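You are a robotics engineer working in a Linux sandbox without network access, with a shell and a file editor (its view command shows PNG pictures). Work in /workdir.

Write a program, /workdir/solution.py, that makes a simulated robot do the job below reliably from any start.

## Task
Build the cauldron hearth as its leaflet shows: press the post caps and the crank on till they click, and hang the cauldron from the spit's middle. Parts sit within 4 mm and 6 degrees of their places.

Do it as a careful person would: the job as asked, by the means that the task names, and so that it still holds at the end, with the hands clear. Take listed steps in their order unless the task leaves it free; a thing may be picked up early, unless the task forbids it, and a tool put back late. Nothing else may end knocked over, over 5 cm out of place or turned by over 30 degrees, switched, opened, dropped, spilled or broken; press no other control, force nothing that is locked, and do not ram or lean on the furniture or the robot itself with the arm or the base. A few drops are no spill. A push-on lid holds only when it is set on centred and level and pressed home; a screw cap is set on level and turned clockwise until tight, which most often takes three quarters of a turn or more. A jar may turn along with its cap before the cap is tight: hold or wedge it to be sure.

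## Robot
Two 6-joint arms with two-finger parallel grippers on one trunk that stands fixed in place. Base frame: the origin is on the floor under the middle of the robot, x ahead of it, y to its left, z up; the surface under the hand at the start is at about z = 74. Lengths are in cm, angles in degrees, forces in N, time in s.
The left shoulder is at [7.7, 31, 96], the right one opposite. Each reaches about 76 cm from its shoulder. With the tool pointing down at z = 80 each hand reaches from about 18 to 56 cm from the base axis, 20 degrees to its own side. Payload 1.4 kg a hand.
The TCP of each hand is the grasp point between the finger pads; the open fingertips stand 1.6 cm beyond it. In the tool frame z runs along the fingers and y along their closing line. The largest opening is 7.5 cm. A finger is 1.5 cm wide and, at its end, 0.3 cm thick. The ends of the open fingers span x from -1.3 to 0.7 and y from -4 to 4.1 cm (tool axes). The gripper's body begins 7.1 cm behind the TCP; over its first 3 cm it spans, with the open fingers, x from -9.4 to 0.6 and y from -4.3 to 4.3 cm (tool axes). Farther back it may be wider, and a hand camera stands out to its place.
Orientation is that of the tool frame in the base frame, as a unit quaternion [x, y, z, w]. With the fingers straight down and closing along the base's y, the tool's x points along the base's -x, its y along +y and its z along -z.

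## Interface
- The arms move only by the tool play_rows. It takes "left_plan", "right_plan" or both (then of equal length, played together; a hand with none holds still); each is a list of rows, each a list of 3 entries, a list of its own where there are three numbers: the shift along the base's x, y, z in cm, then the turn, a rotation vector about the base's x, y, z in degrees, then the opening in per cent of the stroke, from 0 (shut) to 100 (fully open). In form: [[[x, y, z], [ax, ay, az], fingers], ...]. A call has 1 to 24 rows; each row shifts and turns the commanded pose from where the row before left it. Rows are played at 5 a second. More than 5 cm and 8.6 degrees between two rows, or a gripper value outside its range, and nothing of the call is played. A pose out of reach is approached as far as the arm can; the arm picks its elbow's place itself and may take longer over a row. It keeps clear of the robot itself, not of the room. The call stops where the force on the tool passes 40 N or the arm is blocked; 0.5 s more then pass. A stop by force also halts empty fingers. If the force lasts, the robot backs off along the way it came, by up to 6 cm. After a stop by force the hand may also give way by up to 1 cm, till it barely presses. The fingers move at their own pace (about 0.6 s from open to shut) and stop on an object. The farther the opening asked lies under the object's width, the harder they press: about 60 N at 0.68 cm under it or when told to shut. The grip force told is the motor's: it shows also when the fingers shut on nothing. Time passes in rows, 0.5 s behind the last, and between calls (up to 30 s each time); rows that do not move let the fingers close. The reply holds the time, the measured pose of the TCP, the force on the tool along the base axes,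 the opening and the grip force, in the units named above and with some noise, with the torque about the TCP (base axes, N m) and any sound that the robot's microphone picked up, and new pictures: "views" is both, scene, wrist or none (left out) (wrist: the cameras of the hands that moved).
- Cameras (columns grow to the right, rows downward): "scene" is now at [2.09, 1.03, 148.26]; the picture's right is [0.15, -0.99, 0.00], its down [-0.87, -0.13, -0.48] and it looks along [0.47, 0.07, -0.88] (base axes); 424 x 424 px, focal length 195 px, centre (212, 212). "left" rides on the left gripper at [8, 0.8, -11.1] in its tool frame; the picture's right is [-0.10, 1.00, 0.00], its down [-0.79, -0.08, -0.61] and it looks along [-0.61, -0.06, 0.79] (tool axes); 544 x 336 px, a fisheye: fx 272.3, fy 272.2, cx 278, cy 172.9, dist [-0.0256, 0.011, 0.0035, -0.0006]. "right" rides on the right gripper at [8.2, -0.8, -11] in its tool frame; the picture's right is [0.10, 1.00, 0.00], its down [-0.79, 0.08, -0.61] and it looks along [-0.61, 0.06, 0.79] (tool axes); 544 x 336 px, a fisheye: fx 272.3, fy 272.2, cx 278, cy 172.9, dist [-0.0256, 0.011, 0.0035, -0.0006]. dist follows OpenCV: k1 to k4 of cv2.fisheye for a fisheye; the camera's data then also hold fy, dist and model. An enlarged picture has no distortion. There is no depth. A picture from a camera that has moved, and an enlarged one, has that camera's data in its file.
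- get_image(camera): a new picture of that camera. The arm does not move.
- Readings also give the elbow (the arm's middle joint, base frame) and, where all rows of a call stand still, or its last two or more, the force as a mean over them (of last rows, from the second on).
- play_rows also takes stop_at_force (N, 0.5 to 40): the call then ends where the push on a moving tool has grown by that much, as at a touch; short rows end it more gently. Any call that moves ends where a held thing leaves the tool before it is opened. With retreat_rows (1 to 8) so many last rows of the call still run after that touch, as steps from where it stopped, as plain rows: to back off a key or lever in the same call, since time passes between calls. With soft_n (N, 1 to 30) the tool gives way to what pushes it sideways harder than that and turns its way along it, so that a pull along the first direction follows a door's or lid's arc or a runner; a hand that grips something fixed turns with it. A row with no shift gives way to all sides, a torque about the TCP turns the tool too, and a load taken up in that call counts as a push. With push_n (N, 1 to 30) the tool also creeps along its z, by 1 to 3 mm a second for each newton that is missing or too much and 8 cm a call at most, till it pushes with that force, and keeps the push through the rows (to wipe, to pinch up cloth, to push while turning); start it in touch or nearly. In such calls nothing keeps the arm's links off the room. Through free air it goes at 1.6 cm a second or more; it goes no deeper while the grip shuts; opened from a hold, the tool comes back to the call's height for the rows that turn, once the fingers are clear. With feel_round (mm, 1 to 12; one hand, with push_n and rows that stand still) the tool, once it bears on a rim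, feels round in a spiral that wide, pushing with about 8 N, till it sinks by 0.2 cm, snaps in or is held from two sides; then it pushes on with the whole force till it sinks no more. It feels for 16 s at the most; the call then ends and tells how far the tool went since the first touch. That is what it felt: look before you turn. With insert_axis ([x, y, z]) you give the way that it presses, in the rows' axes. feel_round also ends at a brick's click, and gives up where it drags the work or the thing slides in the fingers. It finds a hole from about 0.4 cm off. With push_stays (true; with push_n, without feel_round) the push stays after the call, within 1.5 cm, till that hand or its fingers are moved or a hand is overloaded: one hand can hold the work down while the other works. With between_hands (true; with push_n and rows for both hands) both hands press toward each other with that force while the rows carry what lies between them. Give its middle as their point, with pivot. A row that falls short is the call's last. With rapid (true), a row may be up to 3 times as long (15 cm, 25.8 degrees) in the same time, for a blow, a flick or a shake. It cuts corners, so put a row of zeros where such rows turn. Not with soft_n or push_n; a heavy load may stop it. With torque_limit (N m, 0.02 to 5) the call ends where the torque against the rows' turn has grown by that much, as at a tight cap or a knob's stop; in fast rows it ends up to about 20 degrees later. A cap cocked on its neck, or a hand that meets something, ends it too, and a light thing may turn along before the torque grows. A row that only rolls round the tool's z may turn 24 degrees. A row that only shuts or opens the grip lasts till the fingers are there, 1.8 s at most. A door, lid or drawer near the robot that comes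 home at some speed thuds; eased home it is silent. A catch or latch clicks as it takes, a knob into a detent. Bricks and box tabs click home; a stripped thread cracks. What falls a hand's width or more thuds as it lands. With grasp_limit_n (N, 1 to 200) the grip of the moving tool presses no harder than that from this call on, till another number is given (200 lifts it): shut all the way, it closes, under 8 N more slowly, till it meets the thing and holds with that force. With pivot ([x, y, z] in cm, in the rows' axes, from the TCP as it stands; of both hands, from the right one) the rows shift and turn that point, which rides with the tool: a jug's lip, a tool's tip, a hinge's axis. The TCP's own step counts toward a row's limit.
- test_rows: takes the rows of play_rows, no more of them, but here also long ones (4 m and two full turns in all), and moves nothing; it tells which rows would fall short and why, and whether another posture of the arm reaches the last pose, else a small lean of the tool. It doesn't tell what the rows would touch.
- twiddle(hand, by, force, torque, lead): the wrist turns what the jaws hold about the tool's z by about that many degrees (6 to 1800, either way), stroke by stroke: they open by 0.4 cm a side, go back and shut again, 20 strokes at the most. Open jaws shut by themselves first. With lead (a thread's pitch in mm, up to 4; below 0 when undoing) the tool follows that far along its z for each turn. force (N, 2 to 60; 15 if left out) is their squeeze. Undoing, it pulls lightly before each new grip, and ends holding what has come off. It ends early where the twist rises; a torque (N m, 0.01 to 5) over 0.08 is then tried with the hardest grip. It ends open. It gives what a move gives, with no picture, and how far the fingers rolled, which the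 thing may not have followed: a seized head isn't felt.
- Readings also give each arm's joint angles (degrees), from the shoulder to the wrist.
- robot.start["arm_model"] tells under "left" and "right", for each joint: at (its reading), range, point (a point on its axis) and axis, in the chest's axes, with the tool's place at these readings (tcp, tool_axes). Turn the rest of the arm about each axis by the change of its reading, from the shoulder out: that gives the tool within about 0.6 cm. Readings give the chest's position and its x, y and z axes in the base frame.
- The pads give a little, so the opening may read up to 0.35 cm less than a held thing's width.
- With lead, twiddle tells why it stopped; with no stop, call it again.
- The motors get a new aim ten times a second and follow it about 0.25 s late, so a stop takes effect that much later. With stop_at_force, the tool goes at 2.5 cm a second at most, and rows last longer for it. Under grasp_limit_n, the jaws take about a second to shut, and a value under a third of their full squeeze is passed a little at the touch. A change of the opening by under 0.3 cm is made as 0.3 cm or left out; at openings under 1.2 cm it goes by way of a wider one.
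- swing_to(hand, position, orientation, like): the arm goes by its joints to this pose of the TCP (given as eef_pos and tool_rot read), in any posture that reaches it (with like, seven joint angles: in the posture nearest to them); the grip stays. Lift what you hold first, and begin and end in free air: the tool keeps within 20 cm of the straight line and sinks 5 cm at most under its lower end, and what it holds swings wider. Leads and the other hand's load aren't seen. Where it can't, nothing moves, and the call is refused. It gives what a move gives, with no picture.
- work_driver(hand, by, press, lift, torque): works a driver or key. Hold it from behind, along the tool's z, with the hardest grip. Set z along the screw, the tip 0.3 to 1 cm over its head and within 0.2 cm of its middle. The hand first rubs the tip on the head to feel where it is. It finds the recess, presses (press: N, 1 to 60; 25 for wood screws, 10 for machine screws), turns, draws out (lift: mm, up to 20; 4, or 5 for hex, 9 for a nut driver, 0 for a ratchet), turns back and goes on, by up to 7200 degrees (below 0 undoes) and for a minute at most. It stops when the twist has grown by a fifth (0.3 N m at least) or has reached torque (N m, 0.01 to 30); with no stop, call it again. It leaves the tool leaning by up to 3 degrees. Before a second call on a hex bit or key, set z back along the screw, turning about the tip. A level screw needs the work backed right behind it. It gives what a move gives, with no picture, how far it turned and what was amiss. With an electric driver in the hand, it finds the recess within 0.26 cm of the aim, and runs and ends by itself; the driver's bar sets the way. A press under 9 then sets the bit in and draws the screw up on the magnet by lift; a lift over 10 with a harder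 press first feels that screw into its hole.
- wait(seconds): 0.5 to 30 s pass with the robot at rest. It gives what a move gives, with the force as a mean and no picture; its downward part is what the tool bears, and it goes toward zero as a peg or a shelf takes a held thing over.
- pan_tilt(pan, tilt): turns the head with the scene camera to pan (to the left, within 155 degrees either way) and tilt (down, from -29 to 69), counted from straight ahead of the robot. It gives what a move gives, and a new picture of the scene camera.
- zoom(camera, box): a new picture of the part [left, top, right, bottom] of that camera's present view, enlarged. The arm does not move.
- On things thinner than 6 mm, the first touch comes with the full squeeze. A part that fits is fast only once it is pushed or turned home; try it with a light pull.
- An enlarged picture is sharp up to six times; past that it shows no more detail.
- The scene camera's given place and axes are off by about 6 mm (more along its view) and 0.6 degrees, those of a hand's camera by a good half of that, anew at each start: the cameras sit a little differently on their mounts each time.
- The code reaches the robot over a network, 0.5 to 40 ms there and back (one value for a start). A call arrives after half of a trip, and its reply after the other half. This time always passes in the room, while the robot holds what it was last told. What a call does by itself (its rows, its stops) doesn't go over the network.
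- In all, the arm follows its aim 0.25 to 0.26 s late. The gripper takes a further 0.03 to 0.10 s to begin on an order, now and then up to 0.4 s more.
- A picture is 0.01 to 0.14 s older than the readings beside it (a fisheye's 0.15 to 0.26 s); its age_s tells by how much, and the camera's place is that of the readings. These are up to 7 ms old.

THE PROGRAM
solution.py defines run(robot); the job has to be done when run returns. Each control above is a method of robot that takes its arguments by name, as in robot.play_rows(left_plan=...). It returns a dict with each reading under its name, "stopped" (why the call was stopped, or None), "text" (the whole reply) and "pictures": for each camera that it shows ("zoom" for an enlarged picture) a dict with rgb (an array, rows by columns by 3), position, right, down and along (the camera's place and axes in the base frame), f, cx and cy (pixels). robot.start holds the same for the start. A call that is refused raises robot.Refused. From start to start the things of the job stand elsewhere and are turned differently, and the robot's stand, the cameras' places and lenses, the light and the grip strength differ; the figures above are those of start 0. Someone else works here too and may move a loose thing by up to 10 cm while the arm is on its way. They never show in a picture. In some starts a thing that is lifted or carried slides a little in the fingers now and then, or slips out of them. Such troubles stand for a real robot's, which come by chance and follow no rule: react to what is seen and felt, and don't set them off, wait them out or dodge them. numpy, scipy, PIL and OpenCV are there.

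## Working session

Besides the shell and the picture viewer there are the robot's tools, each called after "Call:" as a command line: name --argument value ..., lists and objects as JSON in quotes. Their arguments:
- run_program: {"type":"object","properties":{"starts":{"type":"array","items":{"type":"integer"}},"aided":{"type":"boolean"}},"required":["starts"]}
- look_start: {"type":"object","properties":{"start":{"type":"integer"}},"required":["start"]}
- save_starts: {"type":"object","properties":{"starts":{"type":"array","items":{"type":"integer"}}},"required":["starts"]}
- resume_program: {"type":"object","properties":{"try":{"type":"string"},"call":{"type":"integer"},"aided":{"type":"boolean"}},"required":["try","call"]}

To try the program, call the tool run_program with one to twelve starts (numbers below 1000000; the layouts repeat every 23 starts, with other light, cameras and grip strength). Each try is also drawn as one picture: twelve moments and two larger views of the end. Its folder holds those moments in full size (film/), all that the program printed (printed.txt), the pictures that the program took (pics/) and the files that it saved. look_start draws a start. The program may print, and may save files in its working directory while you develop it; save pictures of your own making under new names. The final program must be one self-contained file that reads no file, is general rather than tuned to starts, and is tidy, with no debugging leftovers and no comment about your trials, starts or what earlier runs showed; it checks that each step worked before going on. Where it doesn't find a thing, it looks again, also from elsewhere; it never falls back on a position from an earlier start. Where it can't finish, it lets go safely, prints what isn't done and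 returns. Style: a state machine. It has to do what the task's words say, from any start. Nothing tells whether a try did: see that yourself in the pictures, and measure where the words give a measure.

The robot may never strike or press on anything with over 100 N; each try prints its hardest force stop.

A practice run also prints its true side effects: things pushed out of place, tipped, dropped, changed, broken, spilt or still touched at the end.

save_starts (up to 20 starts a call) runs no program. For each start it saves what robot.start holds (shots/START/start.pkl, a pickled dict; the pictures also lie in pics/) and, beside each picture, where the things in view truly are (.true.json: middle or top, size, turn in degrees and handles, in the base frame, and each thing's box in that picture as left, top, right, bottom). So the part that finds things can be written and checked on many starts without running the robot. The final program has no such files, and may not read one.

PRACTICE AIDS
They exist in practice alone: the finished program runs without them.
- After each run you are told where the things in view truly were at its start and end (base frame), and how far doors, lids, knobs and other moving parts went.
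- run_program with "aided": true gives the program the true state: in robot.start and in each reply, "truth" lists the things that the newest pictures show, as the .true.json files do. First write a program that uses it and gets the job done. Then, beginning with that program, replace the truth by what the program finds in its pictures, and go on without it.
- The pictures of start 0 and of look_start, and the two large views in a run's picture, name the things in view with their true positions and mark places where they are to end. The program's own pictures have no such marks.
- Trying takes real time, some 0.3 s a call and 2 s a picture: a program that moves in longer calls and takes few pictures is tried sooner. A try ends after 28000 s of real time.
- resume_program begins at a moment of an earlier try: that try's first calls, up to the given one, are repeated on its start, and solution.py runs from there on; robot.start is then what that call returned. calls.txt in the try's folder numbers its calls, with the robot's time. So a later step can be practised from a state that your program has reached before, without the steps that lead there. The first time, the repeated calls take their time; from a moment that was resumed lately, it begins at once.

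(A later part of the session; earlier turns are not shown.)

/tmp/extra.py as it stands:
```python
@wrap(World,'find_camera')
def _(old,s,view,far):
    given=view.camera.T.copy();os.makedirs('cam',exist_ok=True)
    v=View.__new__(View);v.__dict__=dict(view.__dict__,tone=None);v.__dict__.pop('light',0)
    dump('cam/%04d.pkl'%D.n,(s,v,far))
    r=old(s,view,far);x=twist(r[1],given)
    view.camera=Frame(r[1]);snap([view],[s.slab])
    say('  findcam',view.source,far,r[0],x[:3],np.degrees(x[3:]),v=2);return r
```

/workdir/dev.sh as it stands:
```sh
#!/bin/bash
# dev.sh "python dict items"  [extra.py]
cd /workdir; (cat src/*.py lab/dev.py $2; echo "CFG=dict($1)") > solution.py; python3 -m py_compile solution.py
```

Call:
run_program --starts '[226,243,244,245,248,211,212,213,214,215,216,217]'

```text
start 226: the program ran to its end; ended at 1515 s after 898 calls; force stops 0; side effects: none; picture: runs/063_start226/film.png
truly, at the start (base frame, cm): flame light middle [49.2, 8.6, 76.8], turned -80.0 degrees; fire ring middle [48.2, 23.2, 75.6], turned 30.0 degrees; forked post middle [61.1, 22.0, 83.0], turned -90.0 degrees; forked post middle [61.1, 16.2, 83.0], turned 0.0 degrees; spit bar middle [49.8, -38.0, 76.5], turned -90.0 degrees; big spit gear middle [60.3, -31.9, 77.4], turned 180.0 degrees; little spit gear middle [60.3, -26.4, 76.6], turned 180.0 degrees; hook cauldron middle [60.3, 10.0, 79.9], turned -70.0 degrees; fire log middle [39.5, 1.5, 75.6], turned 178.0 degrees; fire log middle [39.5, -8.0, 75.6], turned 178.0 degrees; fire log middle [39.5, -17.5, 75.6], turned 178.0 degrees; little pumpkin middle [35.5, -27.0, 77.2], turned -66.0 degrees; little toadstool middle [37.7, -33.8, 77.4], turned 126.0 degrees; post cap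 middle [56.4, 33.6, 75.1], turned 38.0 degrees; post cap middle [35.4, 10.6, 76.0], turned 53.0 degrees; spit crank middle [52.2, -29.0, 75.7], turned 0.0 degrees
truly, at the end (base frame, cm): flame light middle [56.1, -8.0, 78.4], turned -86.0 degrees; fire ring middle [56.2, -8.1, 77.8], turned 59.0 degrees; forked post middle [56.1, -15.5, 83.6], turned -90.0 degrees; forked post middle [56.1, -0.5, 83.6], turned -90.0 degrees; spit bar middle [56.1, -8.3, 90.1], turned -180.0 degrees; big spit gear middle [56.1, -17.0, 90.0], turned -180.0 degrees; little spit gear middle [56.2, -17.9, 90.0], turned -180.0 degrees; hook cauldron middle [56.1, -7.9, 85.9], turned -90.0 degrees; fire log middle [49.6, -1.5, 77.8], turned 0.0 degrees; fire log middle [48.2, -1.4, 77.8], turned -1.0 degrees; fire log middle [48.9, -1.5, 78.9], turned 0.0 degrees; little pumpkin middle [48.9, -17.0, 77.8], turned -7.0 degrees; little toadstool middle [48.5, -11.0, 78.0], turned 134.0 degrees; post cap middle [56.1, -15.5, 91.9], turned -90.0 degrees; post cap middle [56.1, -0.5, 91.9], turned 90.0 degrees; spit crank middle [56.2, -20.4, 88.7], turned 2.0 degrees
setback: stopped in row 5 (left hand): the arm was blocked; the commanded pose is now the measured one
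setback: the fingers missed the crank
the hearth is built

start 243: the program ran to its end; ended at 1805 s after 1066 calls; force stops 0; side effects: none; picture: runs/063_start243/film.png
truly, at the start (base frame, cm): flame light middle [41.6, 29.0, 76.8], turned 129.0 degrees; fire ring middle [49.3, 54.2, 74.7], turned -13.0 degrees; forked post middle [61.1, 42.0, 83.0], turned -90.0 degrees; forked post middle [61.1, 36.2, 83.0], turned 0.0 degrees; spit bar middle [49.8, -18.0, 76.5], turned -90.0 degrees; big spit gear middle [60.3, -11.9, 77.4], turned 180.0 degrees; little spit gear middle [60.3, -6.4, 76.6], turned 180.0 degrees; hook cauldron middle [55.4, 31.3, 79.9], turned -13.0 degrees; fire log middle [39.5, 21.5, 75.6], turned 177.0 degrees; fire log middle [39.5, 12.0, 75.6], turned 177.0 degrees; fire log middle [39.5, 2.5, 75.6], turned 177.0 degrees; little pumpkin middle [42.9, -13.7, 77.2], turned -171.0 degrees; little toadstool middle [34.6, 8.7, 76.5], turned 151.0 degrees; post cap middle [34.1, 42.4, 75.6], turned 89.0 degrees; post cap middle [64.8, 38.6, 76.0], turned -178.0 degrees; spit crank middle [52.2, -9.0, 75.7], turned 0.0 degrees
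truly, at the end (base frame, cm): flame light middle [56.0, 12.1, 78.4], turned 110.0 degrees; fire ring middle [56.0, 12.1, 77.8], turned -75.0 degrees; forked post middle [56.1, 4.6, 83.6], turned -90.0 degrees; forked post middle [56.1, 19.6, 83.6], turned -90.0 degrees; spit bar middle [56.2, 11.7, 90.1], turned 0.0 degrees; big spit gear middle [56.2, 3.1, 90.0], turned -180.0 degrees; little spit gear middle [56.2, 2.2, 90.0], turned -180.0 degrees; hook cauldron middle [56.1, 12.1, 85.9], turned -90.0 degrees; fire log middle [49.6, 18.5, 77.8], turned 52.0 degrees; fire log middle [48.1, 18.5, 77.8], turned 0.0 degrees; fire log middle [48.9, 18.5, 78.9], turned 0.0 degrees; little pumpkin middle [48.9, 3.1, 77.8], turned 128.0 degrees; little toadstool middle [48.5, 9.1, 78.0], turned 165.0 degrees; post cap middle [56.1, 4.6, 91.9], turned 90.0 degrees; post cap middle [56.1, 19.6, 91.9], turned -90.0 degrees; spit crank middle [56.2, -0.3, 88.7], turned 178.0 degrees
setback: the flame isn't where it was
setback: the little gear pushes the spit away
setback: the little gear pushes the spit away
the hearth is built

start 244: the program ran to its end; ended at 1527 s after 871 calls; force stops 0; side effects: none; picture: runs/063_start244/film.png
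truly, at the start (base frame, cm): flame light middle [45.1, 22.8, 76.8], turned 126.0 degrees; fire ring middle [41.2, 47.2, 74.7], turned 80.0 degrees; forked post middle [61.1, 37.0, 83.0], turned -90.0 degrees; forked post middle [61.1, 31.2, 83.0], turned 0.0 degrees; spit bar middle [49.8, -23.0, 76.5], turned -90.0 degrees; big spit gear middle [60.3, -16.9, 77.4], turned 180.0 degrees; little spit gear middle [60.3, -11.4, 76.6], turned 180.0 degrees; hook cauldron middle [60.3, 25.0, 79.9], turned -70.0 degrees; fire log middle [39.5, 16.5, 75.6], turned 177.0 degrees; fire log middle [39.5, 7.0, 75.6], turned 177.0 degrees; fire log middle [39.5, -2.5, 75.6], turned 177.0 degrees; little pumpkin middle [51.1, -8.6, 77.2], turned 166.0 degrees; little toadstool middle [45.7, -14.9, 77.4], turned -115.0 degrees; post cap middle [65.8, 45.9, 75.1], turned 27.0 degrees; post cap middle [45.7, 31.3, 76.0], turned 29.0 degrees; spit crank middle [52.2, -14.0, 75.7], turned 0.0 degrees
truly, at the end (base frame, cm): flame light middle [56.0, 7.0, 78.4], turned 124.0 degrees; fire ring middle [56.0, 6.9, 77.8], turned -60.0 degrees; forked post middle [56.1, -0.5, 83.6], turned -90.0 degrees; forked post middle [56.0, 14.6, 83.6], turned -91.0 degrees; spit bar middle [56.0, 6.7, 90.1], turned 0.0 degrees; big spit gear middle [56.0, -2.0, 90.0], turned -180.0 degrees; little spit gear middle [56.1, -2.8, 90.0], turned 180.0 degrees; hook cauldron middle [56.0, 7.3, 85.9], turned -90.0 degrees; fire log middle [49.6, 13.5, 77.8], turned 163.0 degrees; fire log middle [48.1, 13.6, 77.8], turned 0.0 degrees; fire log middle [48.9, 13.5, 78.9], turned 0.0 degrees; little pumpkin middle [48.8, -2.0, 77.8], turned 157.0 degrees; little toadstool middle [48.5, 4.0, 78.0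], turned -89.0 degrees; post cap middle [56.1, -0.5, 91.9], turned 89.0 degrees; post cap middle [56.0, 14.6, 91.9], turned 89.0 degrees; spit crank middle [56.0, -5.4, 88.7], turned 179.0 degrees
setback: stopped in row 12 (right hand): the held thing left the tool; the commanded pose is now the measured one
setback: the fingers missed the little gear
the hearth is built

start 245: the program ran to its end; ended at 1397 s after 831 calls; force stops 0; side effects: none; picture: runs/063_start245/film.png
truly, at the start (base frame, cm): flame light middle [39.2, 29.9, 76.8], turned -166.0 degrees; fire ring middle [44.4, 43.0, 75.6], turned 83.0 degrees; forked post middle [61.1, 42.0, 83.0], turned -90.0 degrees; forked post middle [61.1, 36.2, 83.0], turned 0.0 degrees; spit bar middle [49.8, -18.0, 76.5], turned -90.0 degrees; big spit gear middle [60.3, -11.9, 77.4], turned 180.0 degrees; little spit gear middle [60.3, -6.4, 76.6], turned 180.0 degrees; hook cauldron middle [55.1, 29.7, 79.9], turned 43.0 degrees; fire log middle [39.5, 21.5, 75.6], turned 178.0 degrees; fire log middle [39.5, 12.0, 75.6], turned 178.0 degrees; fire log middle [39.5, 2.5, 75.6], turned 178.0 degrees; little pumpkin middle [44.0, -6.5, 77.2], turned -123.0 degrees; little toadstool middle [37.8, -11.5, 77.4], turned -177.0 degrees; post cap middle [61.1, 48.1, 74.8], turned -102.0 degrees; post cap middle [44.4, 29.5, 76.0], turned -108.0 degrees; spit crank middle [52.2, -9.0, 75.7], turned 0.0 degrees
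truly, at the end (base frame, cm): flame light middle [56.0, 12.0, 78.4], turned 140.0 degrees; fire ring middle [56.0, 11.9, 77.8], turned 120.0 degrees; forked post middle [56.0, 4.6, 83.6], turned -90.0 degrees; forked post middle [56.0, 19.5, 83.6], turned -90.0 degrees; spit bar middle [56.1, 11.6, 90.1], turned 0.0 degrees; big spit gear middle [56.1, 2.9, 90.0], turned 180.0 degrees; little spit gear middle [56.1, 2.1, 90.0], turned -180.0 degrees; hook cauldron middle [56.1, 12.0, 85.9], turned -90.0 degrees; fire log middle [49.6, 18.5, 77.8], turned 30.0 degrees; fire log middle [48.1, 18.4, 77.8], turned 6.0 degrees; fire log middle [48.9, 18.5, 78.9], turned 85.0 degrees; little pumpkin middle [48.8, 3.0, 77.8], turned -113.0 degrees; little toadstool middle [48.5, 9.0, 78.0], turned -164.0 degrees; post cap middle [56.0, 4.6, 91.9], turned -90.0 degrees; post cap middle [56.0, 19.5, 91.9], turned -90.0 degrees; spit crank middle [56.1, -0.4, 88.7], turned 1.0 degrees
the hearth is built

start 248: the program ran to its end; ended at 1364 s after 831 calls; force stops 0; side effects: none; picture: runs/063_start248/film.png
truly, at the start (base frame, cm): flame light middle [33.8, 5.8, 76.4], turned -156.0 degrees; fire ring middle [51.4, 46.3, 74.7], turned 102.0 degrees; forked post middle [61.1, 37.0, 83.0], turned -90.0 degrees; forked post middle [61.1, 31.2, 83.0], turned 0.0 degrees; spit bar middle [49.8, -23.0, 76.5], turned -90.0 degrees; big spit gear middle [60.3, -16.9, 77.4], turned 180.0 degrees; little spit gear middle [60.3, -11.4, 76.6], turned 180.0 degrees; hook cauldron middle [60.3, 25.0, 79.9], turned -70.0 degrees; fire log middle [39.5, 16.5, 75.6], turned 178.0 degrees; fire log middle [39.5, 7.0, 75.6], turned 178.0 degrees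; fire log middle [39.5, -2.5, 75.6], turned 178.0 degrees; little pumpkin middle [34.4, 0.1, 76.3], turned 1.0 degrees; little toadstool middle [34.5, -16.8, 76.5], turned -96.0 degrees; post cap middle [39.0, 38.3, 76.0], turned -168.0 degrees; post cap middle [53.0, 28.0, 76.0], turned 121.0 degrees; spit crank middle [52.2, -14.0, 75.7], turned 0.0 degrees
truly, at the end (base frame, cm): flame light middle [56.1, 7.0, 78.4], turned -69.0 degrees; fire ring middle [56.2, 7.0, 77.8], turned 75.0 degrees; forked post middle [56.1, -0.4, 83.6], turned -90.0 degrees; forked post middle [56.1, 14.6, 83.6], turned -90.0 degrees; spit bar middle [56.2, 6.7, 90.1], turned 0.0 degrees; big spit gear middle [56.2, -1.9, 90.0], turned -180.0 degrees; little spit gear middle [56.2, -2.9, 90.0], turned -1.0 degrees; hook cauldron middle [56.2, 7.0, 85.9], turned -91.0 degrees; fire log middle [49.6, 13.6, 77.8], turned 170.0 degrees; fire log middle [48.1, 13.5, 77.8], turned 0.0 degrees; fire log middle [48.9, 13.7, 78.9], turned 135.0 degrees; little pumpkin middle [48.9, -1.9, 77.8], turned 7.0 degrees; little toadstool middle [48.5, 4.1, 78.0], turned -135.0 degrees; post cap middle [56.1, -0.4, 91.9], turned 89.0 degrees; post cap middle [56.1, 14.6, 91.9], turned 90.0 degrees; spit crank middle [56.1, -5.3, 88.7], turned 178.0 degrees
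the hearth is built

start 211: the program ran to its end; ended at 1422 s after 831 calls; force stops 0; side effects: none; picture: runs/063_start211/film.png
truly, at the start (base frame, cm): flame light middle [29.6, 27.9, 76.8], turned 130.0 degrees; fire ring middle [52.8, 45.9, 74.7], turned 58.0 degrees; forked post middle [51.1, 37.0, 83.0], turned -90.0 degrees; forked post middle [51.1, 31.2, 83.0], turned 0.0 degrees; spit bar middle [39.8, -23.0, 76.5], turned -90.0 degrees; big spit gear middle [50.3, -16.9, 77.4], turned 180.0 degrees; little spit gear middle [50.3, -11.4, 76.6], turned 180.0 degrees; hook cauldron middle [44.4, 27.7, 79.9], turned 103.0 degrees; fire log middle [29.5, 16.5, 75.6], turned 177.0 degrees; fire log middle [29.5, 7.0, 75.6], turned 177.0 degrees; fire log middle [29.5, -2.5, 75.6], turned 176.0 degrees; little pumpkin middle [26.3, -17.0, 77.2], turned 176.0 degrees; little toadstool middle [33.9, -16.7, 77.4], turned -113.0 degrees; post cap middle [37.5, 50.7, 75.1], turned 175.0 degrees; post cap middle [35.6, 23.4, 76.0], turned 20.0 degrees; spit crank middle [42.2, -14.0, 75.7], turned 0.0 degrees
truly, at the end (base frame, cm): flame light middle [46.2, 7.0, 78.4], turned 179.0 degrees; fire ring middle [46.3, 7.0, 77.8], turned 0.0 degrees; forked post middle [46.1, -0.5, 83.6], turned -90.0 degrees; forked post middle [46.1, 14.5, 83.6], turned -90.0 degrees; spit bar middle [46.2, 6.7, 90.1], turned 0.0 degrees; big spit gear middle [46.2, -2.0, 90.0], turned -180.0 degrees; little spit gear middle [46.2, -2.9, 90.0], turned -180.0 degrees; hook cauldron middle [46.1, 7.0, 85.9], turned -90.0 degrees; fire log middle [38.9, 13.5, 78.9], turned -9.0 degrees; fire log middle [39.7, 13.5, 77.8], turned 167.0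 degrees; fire log middle [38.2, 13.4, 77.8], turned 0.0 degrees; little pumpkin middle [38.9, -2.0, 77.8], turned 110.0 degrees; little toadstool middle [38.5, 4.0, 78.0], turned -44.0 degrees; post cap middle [46.1, -0.5, 91.9], turned 90.0 degrees; post cap middle [46.1, 14.5, 91.9], turned 88.0 degrees; spit crank middle [46.2, -5.4, 88.7], turned 177.0 degrees
setback: the log isn't where it was
setback: the left arm fell short
setback: the left arm fell short
setback: the left arm fell short
setback: the left arm fell short
the hearth is built

start 212: the program ran to its end; ended at 1539 s after 891 calls; force stops 0; side effects: none; picture: runs/063_start212/film.png
truly, at the start (base frame, cm): flame light middle [26.1, 23.4, 76.8], turned 44.0 degrees; fire ring middle [42.5, 35.3, 74.7], turned 5.0 degrees; forked post middle [51.1, 27.0, 83.0], turned -90.0 degrees; forked post middle [51.1, 21.2, 83.0], turned 0.0 degrees; spit bar middle [39.8, -33.0, 76.5], turned -90.0 degrees; big spit gear middle [50.3, -26.9, 77.4], turned 180.0 degrees; little spit gear middle [50.3, -21.4, 76.6], turned 180.0 degrees; hook cauldron middle [47.5, 14.0, 79.9], turned -166.0 degrees; fire log middle [29.5, 6.5, 75.6], turned 177.0 degrees; fire log middle [29.5, -3.0, 75.6], turned 177.0 degrees; fire log middle [29.5, -12.5, 75.6], turned 176.0 degrees; little pumpkin middle [25.4, -23.6, 77.2], turned -148.0 degrees; little toadstool middle [32.7, -19.7, 77.4], turned -157.0 degrees; post cap middle [49.4, 36.6, 75.1], turned -77.0 degrees; post cap middle [35.7, 13.4, 76.0], turned 115.0 degrees; spit crank middle [42.2, -24.0, 75.7], turned 0.0 degrees
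truly, at the end (base frame, cm): flame light middle [46.1, -2.8, 78.4], turned 96.0 degrees; fire ring middle [46.1, -2.7, 77.8], turned 29.0 degrees; forked post middle [46.1, -10.3, 83.6], turned -90.0 degrees; forked post middle [46.1, 4.6, 83.6], turned -90.0 degrees; spit bar middle [46.1, -3.2, 90.1], turned 0.0 degrees; big spit gear middle [46.1, -11.9, 90.0], turned 180.0 degrees; little spit gear middle [46.1, -12.7, 90.0], turned 180.0 degrees; hook cauldron middle [46.1, -2.8, 85.9], turned -90.0 degrees; fire log middle [39.6, 3.6, 77.8], turned 113.0 degrees; fire log middle [38.1, 3.7, 77.8], turned 0.0 degrees; fire log middle [38.9, 3.5, 78.9], turned 177.0 degrees; little pumpkin middle [38.9, -11.9, 77.8], turned -51.0 degrees; little toadstool middle [38.5, -5.8, 78.0], turned -75.0 degrees; post cap middle [46.1, -10.3, 91.9], turned -89.0 degrees; post cap middle [46.1, 4.7, 91.9], turned 89.0 degrees; spit crank middle [46.1, -15.2, 88.7], turned 178.0 degrees
setback: the little gear doesn't go in
the hearth is built

start 213: the program ran to its end; ended at 1445 s after 840 calls; force stops 0; side effects: none; picture: runs/063_start213/film.png
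truly, at the start (base frame, cm): flame light middle [23.8, 17.1, 76.4], turned -25.0 degrees; fire ring middle [42.8, 47.0, 74.7], turned -177.0 degrees; forked post middle [51.1, 32.0, 83.0], turned -90.0 degrees; forked post middle [51.1, 26.2, 83.0], turned 0.0 degrees; spit bar middle [39.8, -28.0, 76.5], turned -90.0 degrees; big spit gear middle [50.3, -21.9, 77.4], turned 180.0 degrees; little spit gear middle [50.3, -16.4, 76.6], turned 180.0 degrees; hook cauldron middle [52.2, 19.8, 79.9], turned 9.0 degrees; fire log middle [29.5, 11.5, 75.6], turned 176.0 degrees; fire log middle [29.5, 2.0, 75.6], turned 176.0 degrees; fire log middle [29.5, -7.5, 75.6], turned 176.0 degrees; little pumpkin middle [26.0, -21.1, 77.2], turned 43.0 degrees; little toadstool middle [24.4, -14.0, 76.5], turned -71.0 degrees; post cap middle [23.5, 34.2, 75.1], turned 106.0 degrees; post cap middle [25.8, 5.4, 76.0], turned 105.0 degrees; spit crank middle [42.2, -19.0, 75.7], turned 0.0 degrees
truly, at the end (base frame, cm): flame light middle [46.0, 2.1, 78.4], turned 60.0 degrees; fire ring middle [46.0, 2.1, 77.8], turned -150.0 degrees; forked post middle [46.1, -5.4, 83.6], turned -90.0 degrees; forked post middle [46.0, 9.6, 83.6], turned -90.0 degrees; spit bar middle [46.0, 1.8, 90.1], turned 0.0 degrees; big spit gear middle [46.1, -6.9, 90.0], turned -180.0 degrees; little spit gear middle [46.1, -7.8, 90.0], turned -179.0 degrees; hook cauldron middle [46.0, 2.2, 85.9], turned -90.0 degrees; fire log middle [39.6, 8.5, 77.8], turned 30.0 degrees; fire log middle [38.1, 8.6, 77.8], turned 5.0 degrees; fire log middle [38.9, 8.6, 78.9], turned 84.0 degrees; little pumpkin middle [38.9, -6.9, 77.8], turned -9.0 degrees; little toadstool middle [38.5, -0.9, 78.0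], turned -133.0 degrees; post cap middle [46.1, -5.4, 91.9], turned 91.0 degrees; post cap middle [46.0, 9.6, 91.9], turned 90.0 degrees; spit crank middle [46.1, -10.3, 88.7], turned 3.0 degrees
setback: the flame isn't where it was
the hearth is built

start 214: the program ran to its end; ended at 1354 s after 772 calls; force stops 0; side effects: none; picture: runs/063_start214/film.png
truly, at the start (base frame, cm): flame light middle [35.6, 22.6, 76.8], turned -166.0 degrees; fire ring middle [37.7, 45.0, 74.7], turned 137.0 degrees; forked post middle [51.1, 32.0, 83.0], turned -90.0 degrees; forked post middle [51.1, 26.2, 83.0], turned 0.0 degrees; spit bar middle [39.8, -28.0, 76.5], turned -90.0 degrees; big spit gear middle [50.3, -21.9, 77.4], turned 180.0 degrees; little spit gear middle [50.3, -16.4, 76.6], turned 180.0 degrees; hook cauldron middle [50.3, 20.0, 79.9], turned -70.0 degrees; fire log middle [29.5, 11.5, 75.6], turned 178.0 degrees; fire log middle [29.5, 2.0, 75.6], turned 178.0 degrees; fire log middle [29.5, -7.5, 75.6], turned 178.0 degrees; little pumpkin middle [24.5, -4.6, 76.3], turned 178.0 degrees; little toadstool middle [34.5, -16.6, 77.4], turned -143.0 degrees; post cap middle [56.4, 34.4, 75.5], turned 12.0 degrees; post cap middle [30.6, 21.6, 76.0], turned -85.0 degrees; spit crank middle [42.2, -19.0, 75.7], turned 0.0 degrees
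truly, at the end (base frame, cm): flame light middle [46.0, 2.0, 78.4], turned 151.0 degrees; fire ring middle [46.1, 2.0, 77.8], turned 15.0 degrees; forked post middle [46.1, -5.5, 83.6], turned -90.0 degrees; forked post middle [46.1, 9.5, 83.6], turned -90.0 degrees; spit bar middle [46.1, 1.7, 90.1], turned 0.0 degrees; big spit gear middle [46.1, -7.0, 90.0], turned -180.0 degrees; little spit gear middle [46.1, -7.8, 90.0], turned -180.0 degrees; hook cauldron middle [46.1, 2.0, 85.9], turned -90.0 degrees; fire log middle [39.6, 8.5, 77.8], turned 154.0 degrees; fire log middle [38.1, 8.4, 77.8], turned 0.0 degrees; fire log middle [38.9, 8.5, 78.9], turned 0.0 degrees; little pumpkin middle [38.9, -7.0, 77.8], turned 97.0 degrees; little toadstool middle [38.5, -1.0, 78.0], turned -165.0 degrees; post cap middle [46.1, -5.5, 91.9], turned 90.0 degrees; post cap middle [46.1, 9.5, 91.9], turned -90.0 degrees; spit crank middle [46.1, -10.4, 88.7], turned 179.0 degrees
the hearth is built

start 215: the program ran to its end; ended at 1368 s after 794 calls; force stops 0; side effects: none; picture: runs/063_start215/film.png
truly, at the start (base frame, cm): flame light middle [25.6, 20.8, 76.8], turned 81.0 degrees; fire ring middle [38.8, 28.7, 75.6], turned 14.0 degrees; forked post middle [51.1, 27.0, 83.0], turned -90.0 degrees; forked post middle [51.1, 21.2, 83.0], turned 0.0 degrees; spit bar middle [39.8, -33.0, 76.5], turned -90.0 degrees; big spit gear middle [50.3, -26.9, 77.4], turned 180.0 degrees; little spit gear middle [50.3, -21.4, 76.6], turned 180.0 degrees; hook cauldron middle [50.3, 15.0, 79.9], turned -70.0 degrees; fire log middle [29.5, 6.5, 75.6], turned 179.0 degrees; fire log middle [29.5, -3.0, 75.6], turned 179.0 degrees;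 fire log middle [29.5, -12.5, 75.6], turned 179.0 degrees; little pumpkin middle [21.3, -22.0, 75.9], turned 48.0 degrees; little toadstool middle [29.0, -28.9, 77.4], turned -4.0 degrees; post cap middle [36.0, 36.0, 75.1], turned -84.0 degrees; post cap middle [33.5, 12.8, 76.0], turned 24.0 degrees; spit crank middle [42.2, -24.0, 75.7], turned 0.0 degrees
truly, at the end (base frame, cm): flame light middle [46.1, -2.9, 78.4], turned 147.0 degrees; fire ring middle [46.1, -3.0, 77.8], turned 45.0 degrees; forked post middle [46.1, -10.5, 83.6], turned -90.0 degrees; forked post middle [46.1, 4.5, 83.6], turned -90.0 degrees; spit bar middle [46.2, -3.3, 90.1], turned 0.0 degrees; big spit gear middle [46.2, -12.0, 90.0], turned -180.0 degrees; little spit gear middle [46.2, -12.8, 90.0], turned -180.0 degrees; hook cauldron middle [46.2, -2.9, 85.9], turned -90.0 degrees; fire log middle [39.6, 3.5, 77.8], turned 30.0 degrees; fire log middle [38.2, 3.5, 77.8], turned 6.0 degrees; fire log middle [38.9, 3.5, 78.9], turned -20.0 degrees; little pumpkin middle [38.9, -11.9, 77.8], turned -69.0 degrees; little toadstool middle [38.5, -5.9, 78.0], turned -47.0 degrees; post cap middle [46.1, -10.5, 91.9], turned -90.0 degrees; post cap middle [46.1, 4.5, 91.9], turned 90.0 degrees; spit crank middle [46.1, -15.3, 88.7], turned 179.0 degrees
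the hearth is built

start 216: the program ran to its end; ended at 1395 s after 814 calls; force stops 0; side effects: none; picture: runs/063_start216/film.png
truly, at the start (base frame, cm): flame light middle [47.2, 33.2, 76.8], turned 78.0 degrees; fire ring middle [62.2, 45.6, 74.7], turned 112.0 degrees; forked post middle [56.1, 37.0, 83.0], turned -90.0 degrees; forked post middle [56.1, 31.2, 83.0], turned 0.0 degrees; spit bar middle [44.8, -23.0, 76.5], turned -90.0 degrees; big spit gear middle [55.3, -16.9, 77.4], turned 180.0 degrees; little spit gear middle [55.3, -11.4, 76.6], turned 180.0 degrees; hook cauldron middle [48.7, 24.6, 79.9], turned 124.0 degrees; fire log middle [34.5, 16.5, 75.6], turned 177.0 degrees; fire log middle [34.5, 7.0, 75.6], turned 177.0 degrees; fire log middle [34.5, -2.5, 75.6], turned 177.0 degrees; little pumpkin middle [31.9, -10.5, 77.2], turned -113.0 degrees; little toadstool middle [32.6, -16.4, 77.4], turned 162.0 degrees; post cap middle [30.9, 36.9, 76.0], turned 126.0 degrees; post cap middle [38.6, 22.7, 76.0], turned 89.0 degrees; spit crank middle [47.2, -14.0, 75.7], turned 0.0 degrees
truly, at the end (base frame, cm): flame light middle [51.1, 7.0, 78.4], turned 39.0 degrees; fire ring middle [51.2, 7.0, 77.8], turned 60.0 degrees; forked post middle [51.1, -0.5, 83.6], turned -90.0 degrees; forked post middle [51.1, 14.5, 83.6], turned -90.0 degrees; spit bar middle [51.1, 6.7, 90.1], turned 0.0 degrees; big spit gear middle [51.1, -2.1, 90.0], turned 180.0 degrees; little spit gear middle [51.0, -2.9, 90.0], turned 180.0 degrees; hook cauldron middle [51.1, 6.9, 85.9], turned -92.0 degrees; fire log middle [44.6, 13.4, 77.8], turned 163.0 degrees; fire log middle [43.1, 13.5, 77.8], turned 0.0 degrees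; fire log middle [43.9, 13.4, 78.9], turned 1.0 degrees; little pumpkin middle [43.9, -2.0, 77.8], turned -128.0 degrees; little toadstool middle [43.5, 4.0, 78.0], turned 104.0 degrees; post cap middle [51.1, -0.5, 91.9], turned 90.0 degrees; post cap middle [51.1, 14.5, 91.9], turned 90.0 degrees; spit crank middle [51.1, -5.3, 88.7], turned 1.0 degrees
setback: stopped in row 3 (left hand): the held thing left the tool; the commanded pose is now the measured one
the hearth is built

start 217: the program ran to its end; ended at 1399 s after 768 calls; force stops 0; side effects: none; picture: runs/063_start217/film.png
truly, at the start (base frame, cm): flame light middle [42.2, 20.7, 76.8], turned -131.0 degrees; fire ring middle [39.5, 32.3, 75.2], turned -85.0 degrees; forked post middle [51.1, 27.0, 83.0], turned -90.0 degrees; forked post middle [51.1, 21.2, 83.0], turned 0.0 degrees; spit bar middle [39.8, -33.0, 76.5], turned -90.0 degrees; big spit gear middle [50.3, -26.9, 77.4], turned 180.0 degrees; little spit gear middle [50.3, -21.4, 76.6], turned 180.0 degrees; hook cauldron middle [50.3, 15.0, 79.9], turned -70.0 degrees; fire log middle [29.5, 6.5, 75.6], turned 178.0 degrees; fire log middle [29.5, -3.0, 75.6], turned 177.0 degrees; fire log middle [29.5, -12.5, 75.6], turned 177.0 degrees; little pumpkin middle [33.0, -25.9, 77.2], turned 114.0 degrees; little toadstool middle [54.1, -32.1, 77.4], turned 161.0 degrees; post cap middle [31.0, 40.1, 75.1], turned 113.0 degrees; post cap middle [56.0, 7.2, 75.8], turned -107.0 degrees; spit crank middle [42.2, -24.0, 75.7], turned 0.0 degrees
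truly, at the end (base frame, cm): flame light middle [46.0, -3.0, 78.4], turned -163.0 degrees; fire ring middle [46.0, -2.9, 77.8], turned 150.0 degrees; forked post middle [46.1, -10.5, 83.6], turned -90.0 degrees; forked post middle [46.1, 4.5, 83.6], turned -90.0 degrees; spit bar middle [46.0, -3.3, 90.1], turned 0.0 degrees; big spit gear middle [46.0, -12.0, 90.0], turned 180.0 degrees; little spit gear middle [46.0, -12.9, 90.0], turned 180.0 degrees; hook cauldron middle [46.0, -3.0, 85.9], turned -90.0 degrees; fire log middle [39.6, 3.4, 77.8], turned 165.0 degrees; fire log middle [38.2, 3.5, 77.8], turned -1.0 degrees; fire log middle [38.9, 3.5, 78.9], turned 103.0 degrees; little pumpkin middle [38.9, -12.0, 77.8], turned 97.0 degrees; little toadstool middle [38.5, -6.0, 78.0], turned -151.0 degrees; post cap middle [46.1, -10.5, 91.9], turned 91.0 degrees; post cap middle [46.1, 4.5, 91.9], turned -89.0 degrees; spit crank middle [46.0, -15.3, 88.7], turned 179.0 degrees
setback: stopped in row 4 (right hand): the force on the tool changed by as much as was asked; the commanded pose now lies on the row's line, as far along as the tool got
the hearth is built
```

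```bash
cd /workdir; sed -n 1,3p runs/063_start211/calls.txt; ls runs/063_start211/pics | wc -l; awk '{print}' runs/063_start211/calls.txt | sed -n 130,260p | awk '{printf "%s:%s:%s ", $1,$2,substr($4,1,4)}'; cat src/70_search.py
```

```text
1 3.6 s play_rows
2 7.2 s play_rows
3 8.4 s pan_tilt
498
130:260.1:play 131:261.5:play 132:263.3:play 133:265.0:play 134:266.1:play 135:268.7:play 136:268.7:zoom 137:276.8:play 138:279.9:play 139:279.9:zoom 140:280.0:zoom 141:282.1:play 142:282.2:zoom 143:282.2:zoom 144:283.9:play 145:285.2:play 146:286.5:play 147:287.8:play 148:289.1:play 149:290.4:play 150:291.7:play 151:291.7:zoom 152:293.4:play 153:294.7:play 154:296.0:play 155:297.3:play 156:299.4:play 157:301.1:play 158:302.9:play 159:302.9:zoom 160:304.9:play 161:306.2:play 162:307.7:play 163:309.8:play 164:309.8:zoom 165:313.0:play 166:316.7:play 167:316.7:zoom 168:316.8:zoom 169:319.4:play 170:319.4:zoom 171:324.1:play 172:324.1:zoom 173:327.4:play 174:330.2:play 175:334.2:play 176:334.2:zoom 177:335.9:play 178:335.9:zoom 179:337.7:play 180:339.0:play 181:340.8:play 182:342.5:play 183:343.6:play 184:346.0:play 185:346.0:zoom 186:348.9:play 187:348.9:zoom 188:348.9:zoom 189:350.7:play 190:350.7:zoom 191:352.3:play 192:353.6:play 193:354.9:play 194:354.9:zoom 195:356.3:play 196:357.6:play 197:358.9:play 198:361.1:play 199:362.8:play 200:364.5:play 201:364.5:zoom 202:365.9:play 203:367.2:play 204:368.7:play 205:370.8:play 206:370.8:zoom 207:376.5:play 208:378.0:play 209:382.4:play 210:382.4:zoom 211:384.1:play 212:384.1:zoom 213:385.5:play 214:387.2:play 215:388.9:play 216:390.0:play 217:392.4:play 218:392.4:zoom 219:396.4:play 220:396.4:zoom 221:396.5:zoom 222:398.3:play 223:398.3:zoom 224:399.9:play 225:401.3:play 226:402.6:play 227:403.9:play 228:405.2:play 229:405.2:zoom 230:406.6:play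 231:408.8:play 232:410.5:play 233:412.2:play 234:413.9:play 235:415.6:play 236:415.6:zoom 237:417.3:play 238:418.6:play 239:419.9:play 240:421.2:play 241:422.5:play 242:423.8:play 243:425.1:play 244:426.7:play 245:428.8:play 246:428.8:zoom 247:432.6:play 248:435.9:play 249:435.9:zoom 250:436.0:zoom 251:436.0:zoom 252:436.0:zoom 253:436.0:zoom 254:436.0:zoom 255:440.6:play 256:440.6:zoom 257:445.7:play 258:445.7:zoom 259:451.8:play 260:457.2:play # ---------------------------------------------------------------- finding the parts

GOOD_FIT = 0.75


class Finder:
    """Finds the slab and the parts with the head's camera, and makes sure of each with a hand's."""

    def __init__(self, robot, world, arms):
        self.robot, self.world, self.arms = robot, world, arms
        self.head = self.camera = None
        self.surveyed, self.in_vain = False, []

    def overview(self):
        """The table as the head sees it, put together from six enlarged pictures."""
        for arm in self.arms:
            arm.park()
        if self.head is None:
            self.head = self.robot.pan_tilt(pan=0, tilt=58)["pictures"]["scene"]
            self.camera = Frame(camera_pose(self.head))
        x, y, z = carry(inverse(camera_pose(self.head)), (46, 6, SLAB_TOP))
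        side = np.shape(self.head["rgb"])[0] // 4
        middle = np.array([self.head["cx"], self.head["cy"]]) + self.head["f"] * np.array([x, y]) / z
        left, top = (int(v) for v in np.clip(middle - (1.5 * side, side), 0, (side, 2 * side)))
        tiles = [[self.robot.zoom(camera="scene", box=[u, v, u + side, v + side])["pictures"]["zoom"]
                  for u in range(left, left + 3 * side, side)] for v in (top, top + side)]
        picture = dict(tiles[0][0], rgb=np.vstack([np.hstack([tile["rgb"] for tile in row]) for row in tiles]))
        return View("scene", picture, self.camera, [s for arm in self.arms for s in arm.screens(1.0)])

    def survey(self):
        """Find the slab and the leaflet, and have a first guess at each loose part."""
        view = self.overview()
        if not self.world.find_slab(view):
            return False
        self.world.colours(view)
        self.world.find_leaflet(view)
        for part in self.world.parts:
            if not part.found:
                guesses = self.guesses(part, view)
                if guesses and guesses[0][0] > 1.2:
                    part.T, part.found = guesses[0][1], True
        return True

    def guesses(self, part, view):
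        """Poses at which one view may show a part, with their worth; the best first."""
        colours, guesses = self.world.colours(view, part), []
        for spot in self.world.spots(part, colours)[:5]:
            agreement, edge_support = self.world.locate(part, [colours], spot)
            if agreement > 0.1 and edge_support > 0.3:
                guesses.append((agreement + 2 * edge_support, part.T))
                if agreement > 0.5 and edge_support > 0.7:
                    break
        return sorted(guesses, key=lambda g: -g[0])

    def peer(self, point, radius, distance, part, before=()):
        """A view of a point from a free hand, from another side than the views before it and those taken in vain."""
        best = (np.inf, None, None)
        for arm in self.arms:
            if not arm.held:
                T, eyes, cost = arm.viewpoints(point, distance + np.array([0, 4, 9, 15]), 2.0, [part])
                rays = unit(eyes - point)
                cost += ((np.degrees(np.arcsin(rays[:, 2])) - 52) / 20) ** 2 + 4 * (rays[:, 2] < 0.45)
                for view in before:
                    alike = rays @ unit(view.camera.T[:3, 3] - point)
                    cost += 8 * np.maximum(alike - 0.5, 0) + 10 * (alike > 0.95) + 5 * (view.source != arm.name)
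                cost += sum(2 * (np.linalg.norm(eyes - eye, axis=1) < 7) for eye in self.in_vain)
                cost += np.linalg.norm(point[:2] - arm.chain.foot[:2]) / 15
                best = min(best, (cost.min(), arm, T[cost.argmin()]), key=lambda b: b[0])
        _, arm, T = best
        if arm is None:
            raise Setback("no hand can look there")
        if not arm.other.held:
            arm.other.park()
        arm.travel(T)
        return arm.look(point, radius)

    def seer(self, view):
        return next(arm for arm in self.arms if arm.name == view.source)

    def inspect(self, part):
        """Look at the place of a part from two or three sides and settle how it lies; tells how well it fits, if at all."""
        spot, radius = part.middle, part.shape.radius
        views = [self.peer(spot, radius + 2.5, 17 + radius, part)]
        for _ in range(2):
            views.append(self.peer(spot, radius + 2.5, 17 + radius, part, views))
            agreement, edge_support = self.world.locate(part, [self.world.colours(v, part) for v in views], spot, [part.T])
            if agreement < 0.1 or edge_support > 0.68:
                break
        least = 1.15 if "steel" in part.kind.keys else 1.42
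        part.found = part.sure = edge_support > 0.35 and agreement + 2 * edge_support > least
        self.in_vain = [] if part.found else self.in_vain[-6:] + [view.camera.T[:3, 3] for view in views]
        return part.found * (0.25 * agreement + edge_support)

    def confirm(self, seat, part, slack, arm=None):
        """Whether a part is seen to sit in its seat: by a hand that is there already, or from one side or another."""
        views, radius = [], part.shape.radius + 1.5
        for _ in range(3):
            if arm and not views:
                views.append(arm.look(part.middle, radius))
            else:
                views.append(self.peer(part.middle, radius, 13.5 + radius, part, views))
                part.doubt = part.doubt + spread(0.1, 1.5)
            seen = self.seer(views[-1]).measure(views[-1:], [part] + seat.bases, seat.guesses(part))
            seen &= part.backing + 2 * self.world.agreement(part, views[-1]) > 0.75
            if seen and seat.holds(part, slack):
                return True
        part.sure = seen and part.backing > 0.65
        return False

    def gauge(self, seat):
        """Measure the slant of a post in its socket."""
        post = seat.part
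        view = self.peer(post.middle, 9, 22, post)
        post.doubt = spread(0.03, (0.5, 2, 1))
        if self.seer(view).refine([view], [post])[1] > 0.6:
            slant = np.degrees(post.local[0, 2])
            seat.slant = np.clip(slant, -2.2, 2.2) * (abs(slant) > 1)

    def sweep(self):
        """Views of the whole table from the hands, beginning with what the head can't see."""
        points = carry(self.world.slab.T, [(x, y, BOARD_Z) for x in (12, -1, -14) for y in range(-40, 41, 16)])
        around = points[:, None] + circle(4, 1.0, 8)
        unseen = self.overview().hidden(around.reshape(-1, 3), self.world.things()).reshape(len(points), -1).sum(1)
        for point in points[np.argsort(-unseen, kind="stable")]:
            views = []
            for _ in range(2):
                views.append(self.peer(point, 12, 27, None, views))
                yield views[-1]

    def find(self, part, enough=GOOD_FIT):
        """Make sure of a part's pose, wherever it has got to; tells whether that worked.

        A fit that isn't good enough counts only if the next view leads to no better one."""
        fits, tried = [], []

        def is_here():
            fits.append((self.inspect(part), part.T, part.doubt))
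            return fits[-1][0] > enough

        if part.found and is_here():
            return True
        for view in chain([self.overview()], self.sweep()):
            for worth, part.T in self.guesses(part, view)[:3]:
                if worth > 1.1 and all(np.linalg.norm(part.middle - p) > 1.5 for p in tried):
                    tried.append(part.middle)
                    part.found = True
                    if is_here():
                        return True
            if any(f[0] for f in fits):
                _, part.T, part.doubt = max(fits, key=lambda f: f[0])
                part.found = part.sure = True
                return True
        return False
```

View /workdir/runs/063_start211/film.png

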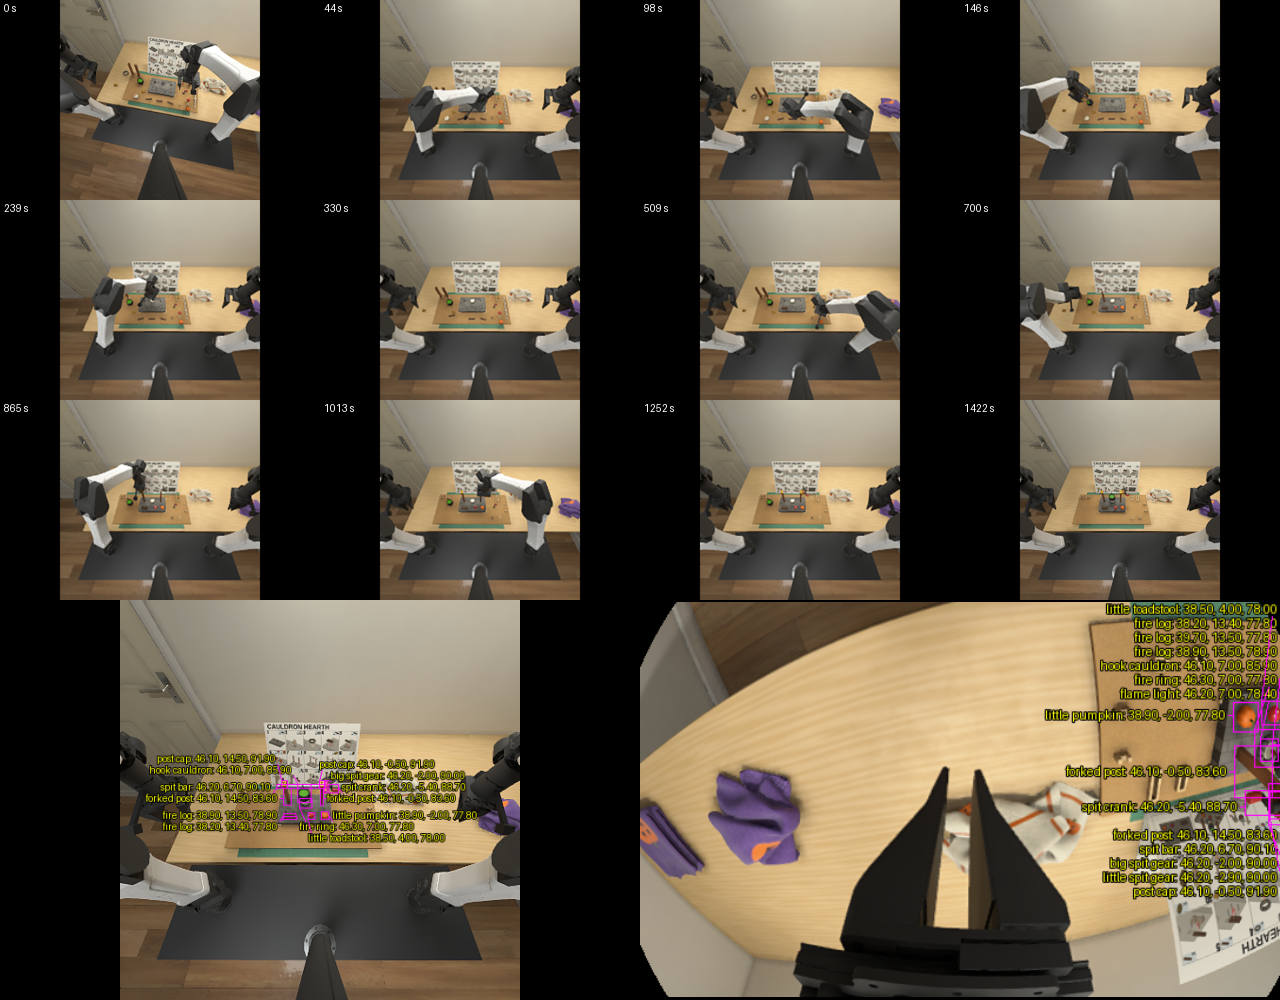

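```bash
cd /workdir && ./dev.sh "v=0,stop=('steady',)"; sed -n 260,831p runs/063_start211/calls.txt | awk '{printf "%s", substr($4,1,1)=="p"?"p":"z"; if(NR%50==0) print " "$1" "$2}'
```

```text
pzpzpppppzpzzpzppzppppzpppppzpppzpzppppppzpzzpzzpp 309 528.6
zzppppppzppppzppzpzppppppppzpzzpzzpppppzzppppppppz 359 604.2
ppppzpppzpzppppppppppzppzzpzzpzzpppppzzppppzppzpzp 409 702.0
ppppzpzzpzzppppzzppppppzzppppzppzpzppppzpzpppppzpp 459 791.5
zzpzzpzzppppzzppppzppppzpzpppppzpzzpzpppzppppppzpp 509 856.3
pppppppppppppppzppzpzppppppzppzzpzppppzpppzppppppp 559 927.9
ppppppppppzpppzpzppppzpzpppppppppzpzzpzppppppzpppp 609 1018.6
ppppppppzpppzpzpppppppzppzpzpppzpppppppppzpppzpzpp 659 1112.3
ppppzpppzpzppppzzpzzpzzppppppzpppppppppppppppppppp 709 1181.0
ppppppppzppppzpzpppppzppppppzpppzpzpppppzpzpppzpzp 759 1288.2
ppppppppzpppzzpzzpzzpzzpzzpzzppppzpppzpzpzpzpzpzpp 809 1368.5
pzpppzpzpzpppzpzpppzpp
```

Call:
run_program --starts '[211,243]'

```text
start 211: the program ran to its end; ended at 1038 s after 618 calls; force stops 0; side effects: hs crank is still touched; picture: runs/064_start211/film.png
truly, at the start (base frame, cm): flame light middle [29.6, 27.9, 76.8], turned 130.0 degrees; fire ring middle [52.8, 45.9, 74.7], turned 58.0 degrees; forked post middle [51.1, 37.0, 83.0], turned -90.0 degrees; forked post middle [51.1, 31.2, 83.0], turned 0.0 degrees; spit bar middle [39.8, -23.0, 76.5], turned -90.0 degrees; big spit gear middle [50.3, -16.9, 77.4], turned 180.0 degrees; little spit gear middle [50.3, -11.4, 76.6], turned 180.0 degrees; hook cauldron middle [44.4, 27.7, 79.9], turned 103.0 degrees; fire log middle [29.5, 16.5, 75.6], turned 177.0 degrees; fire log middle [29.5, 7.0, 75.6], turned 177.0 degrees; fire log middle [29.5, -2.5, 75.6], turned 176.0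 degrees; little pumpkin middle [26.3, -17.0, 77.2], turned 176.0 degrees; little toadstool middle [33.9, -16.7, 77.4], turned -113.0 degrees; post cap middle [37.5, 50.7, 75.1], turned 175.0 degrees; post cap middle [35.6, 23.4, 76.0], turned 20.0 degrees; spit crank middle [42.2, -14.0, 75.7], turned 0.0 degrees
truly, at the end (base frame, cm): flame light middle [46.1, 7.0, 78.4], turned 34.0 degrees; fire ring middle [46.0, 7.0, 77.8], turned 0.0 degrees; forked post middle [46.1, -0.5, 83.6], turned -90.0 degrees; forked post middle [46.1, 14.5, 83.6], turned -90.0 degrees; spit bar middle [46.1, 6.7, 90.1], turned 0.0 degrees; big spit gear middle [46.1, -2.0, 90.0], turned 0.0 degrees; little spit gear middle [46.0, -2.9, 90.0], turned 0.0 degrees; hook cauldron middle [44.4, 27.7, 79.9], turned 102.0 degrees; fire log middle [39.6, 13.6, 77.8], turned 169.0 degrees; fire log middle [38.1, 13.5, 77.8], turned 0.0 degrees; fire log middle [38.9, 13.6, 78.9], turned 147.0 degrees; little pumpkin middle [38.9, -2.0, 77.8], turned 111.0 degrees; little toadstool middle [38.5, 4.0, 78.0], turned -137.0 degrees; post cap middle [46.1, -0.5, 91.9], turned 90.0 degrees; post cap middle [46.1, 14.5, 91.9], turned 88.0 degrees; spit crank middle [47.1, -9.0, 89.7], turned 0.0 degrees

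start 243: the program ran to its end; ended at 2857 s after 1339 calls; force stops 0; side effects: none; picture: runs/064_start243/film.png
truly, at the start (base frame, cm): flame light middle [41.6, 29.0, 76.8], turned 129.0 degrees; fire ring middle [49.3, 54.2, 74.7], turned -13.0 degrees; forked post middle [61.1, 42.0, 83.0], turned -90.0 degrees; forked post middle [61.1, 36.2, 83.0], turned 0.0 degrees; spit bar middle [49.8, -18.0, 76.5], turned -90.0 degrees; big spit gear middle [60.3, -11.9, 77.4], turned 180.0 degrees; little spit gear middle [60.3, -6.4, 76.6], turned 180.0 degrees; hook cauldron middle [55.4, 31.3, 79.9], turned -13.0 degrees; fire log middle [39.5, 21.5, 75.6], turned 177.0 degrees; fire log middle [39.5, 12.0, 75.6], turned 177.0 degrees; fire log middle [39.5, 2.5, 75.6], turned 177.0 degrees; little pumpkin middle [42.9, -13.7, 77.2], turned -171.0 degrees; little toadstool middle [34.6, 8.7, 76.5], turned 151.0 degrees; post cap middle [34.1, 42.4, 75.6], turned 89.0 degrees; post cap middle [64.8, 38.6, 76.0], turned -178.0 degrees; spit crank middle [52.2, -9.0, 75.7], turned 0.0 degrees
truly, at the end (base frame, cm): flame light middle [56.2, 12.0, 78.6], turned 125.0 degrees; fire ring middle [56.2, 11.9, 78.0], turned -89.0 degrees; forked post middle [56.8, 4.3, 83.8], turned -90.0 degrees; forked post middle [56.7, 19.1, 83.9], turned -90.0 degrees; spit bar middle [56.3, 12.2, 85.9], turned 98.0 degrees; big spit gear middle [60.3, -11.9, 77.4], turned 180.0 degrees; little spit gear middle [60.3, -6.4, 76.6], turned 180.0 degrees; hook cauldron middle [53.6, 32.0, 79.9], turned 10.0 degrees; fire log middle [49.7, 18.4, 78.3], turned -180.0 degrees; fire log middle [48.3, 18.5, 78.4], turned -180.0 degrees; fire log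 middle [49.0, 18.5, 79.5], turned 0.0 degrees; little pumpkin middle [49.0, 3.0, 78.4], turned -142.0 degrees; little toadstool middle [48.6, 9.0, 78.6], turned 165.0 degrees; post cap middle [34.0, 42.4, 75.6], turned 90.0 degrees; post cap middle [64.8, 38.6, 76.0], turned -178.0 degrees; spit crank middle [52.2, -9.0, 75.7], turned 0.0 degrees
148 setback: the ring isn't where it was
465 setback: the post has gone past its opening
587 setback: the spit doesn't sit right
738 setback: the spit isn't to be found
922 setback: the spit isn't to be found
986 setback: the spit isn't where it was
1187 setback: the spit isn't to be found
1332 setback: the spit isn't to be found
1339 not done: spit, cap, cap, big gear, little gear, crank, cauldron
```

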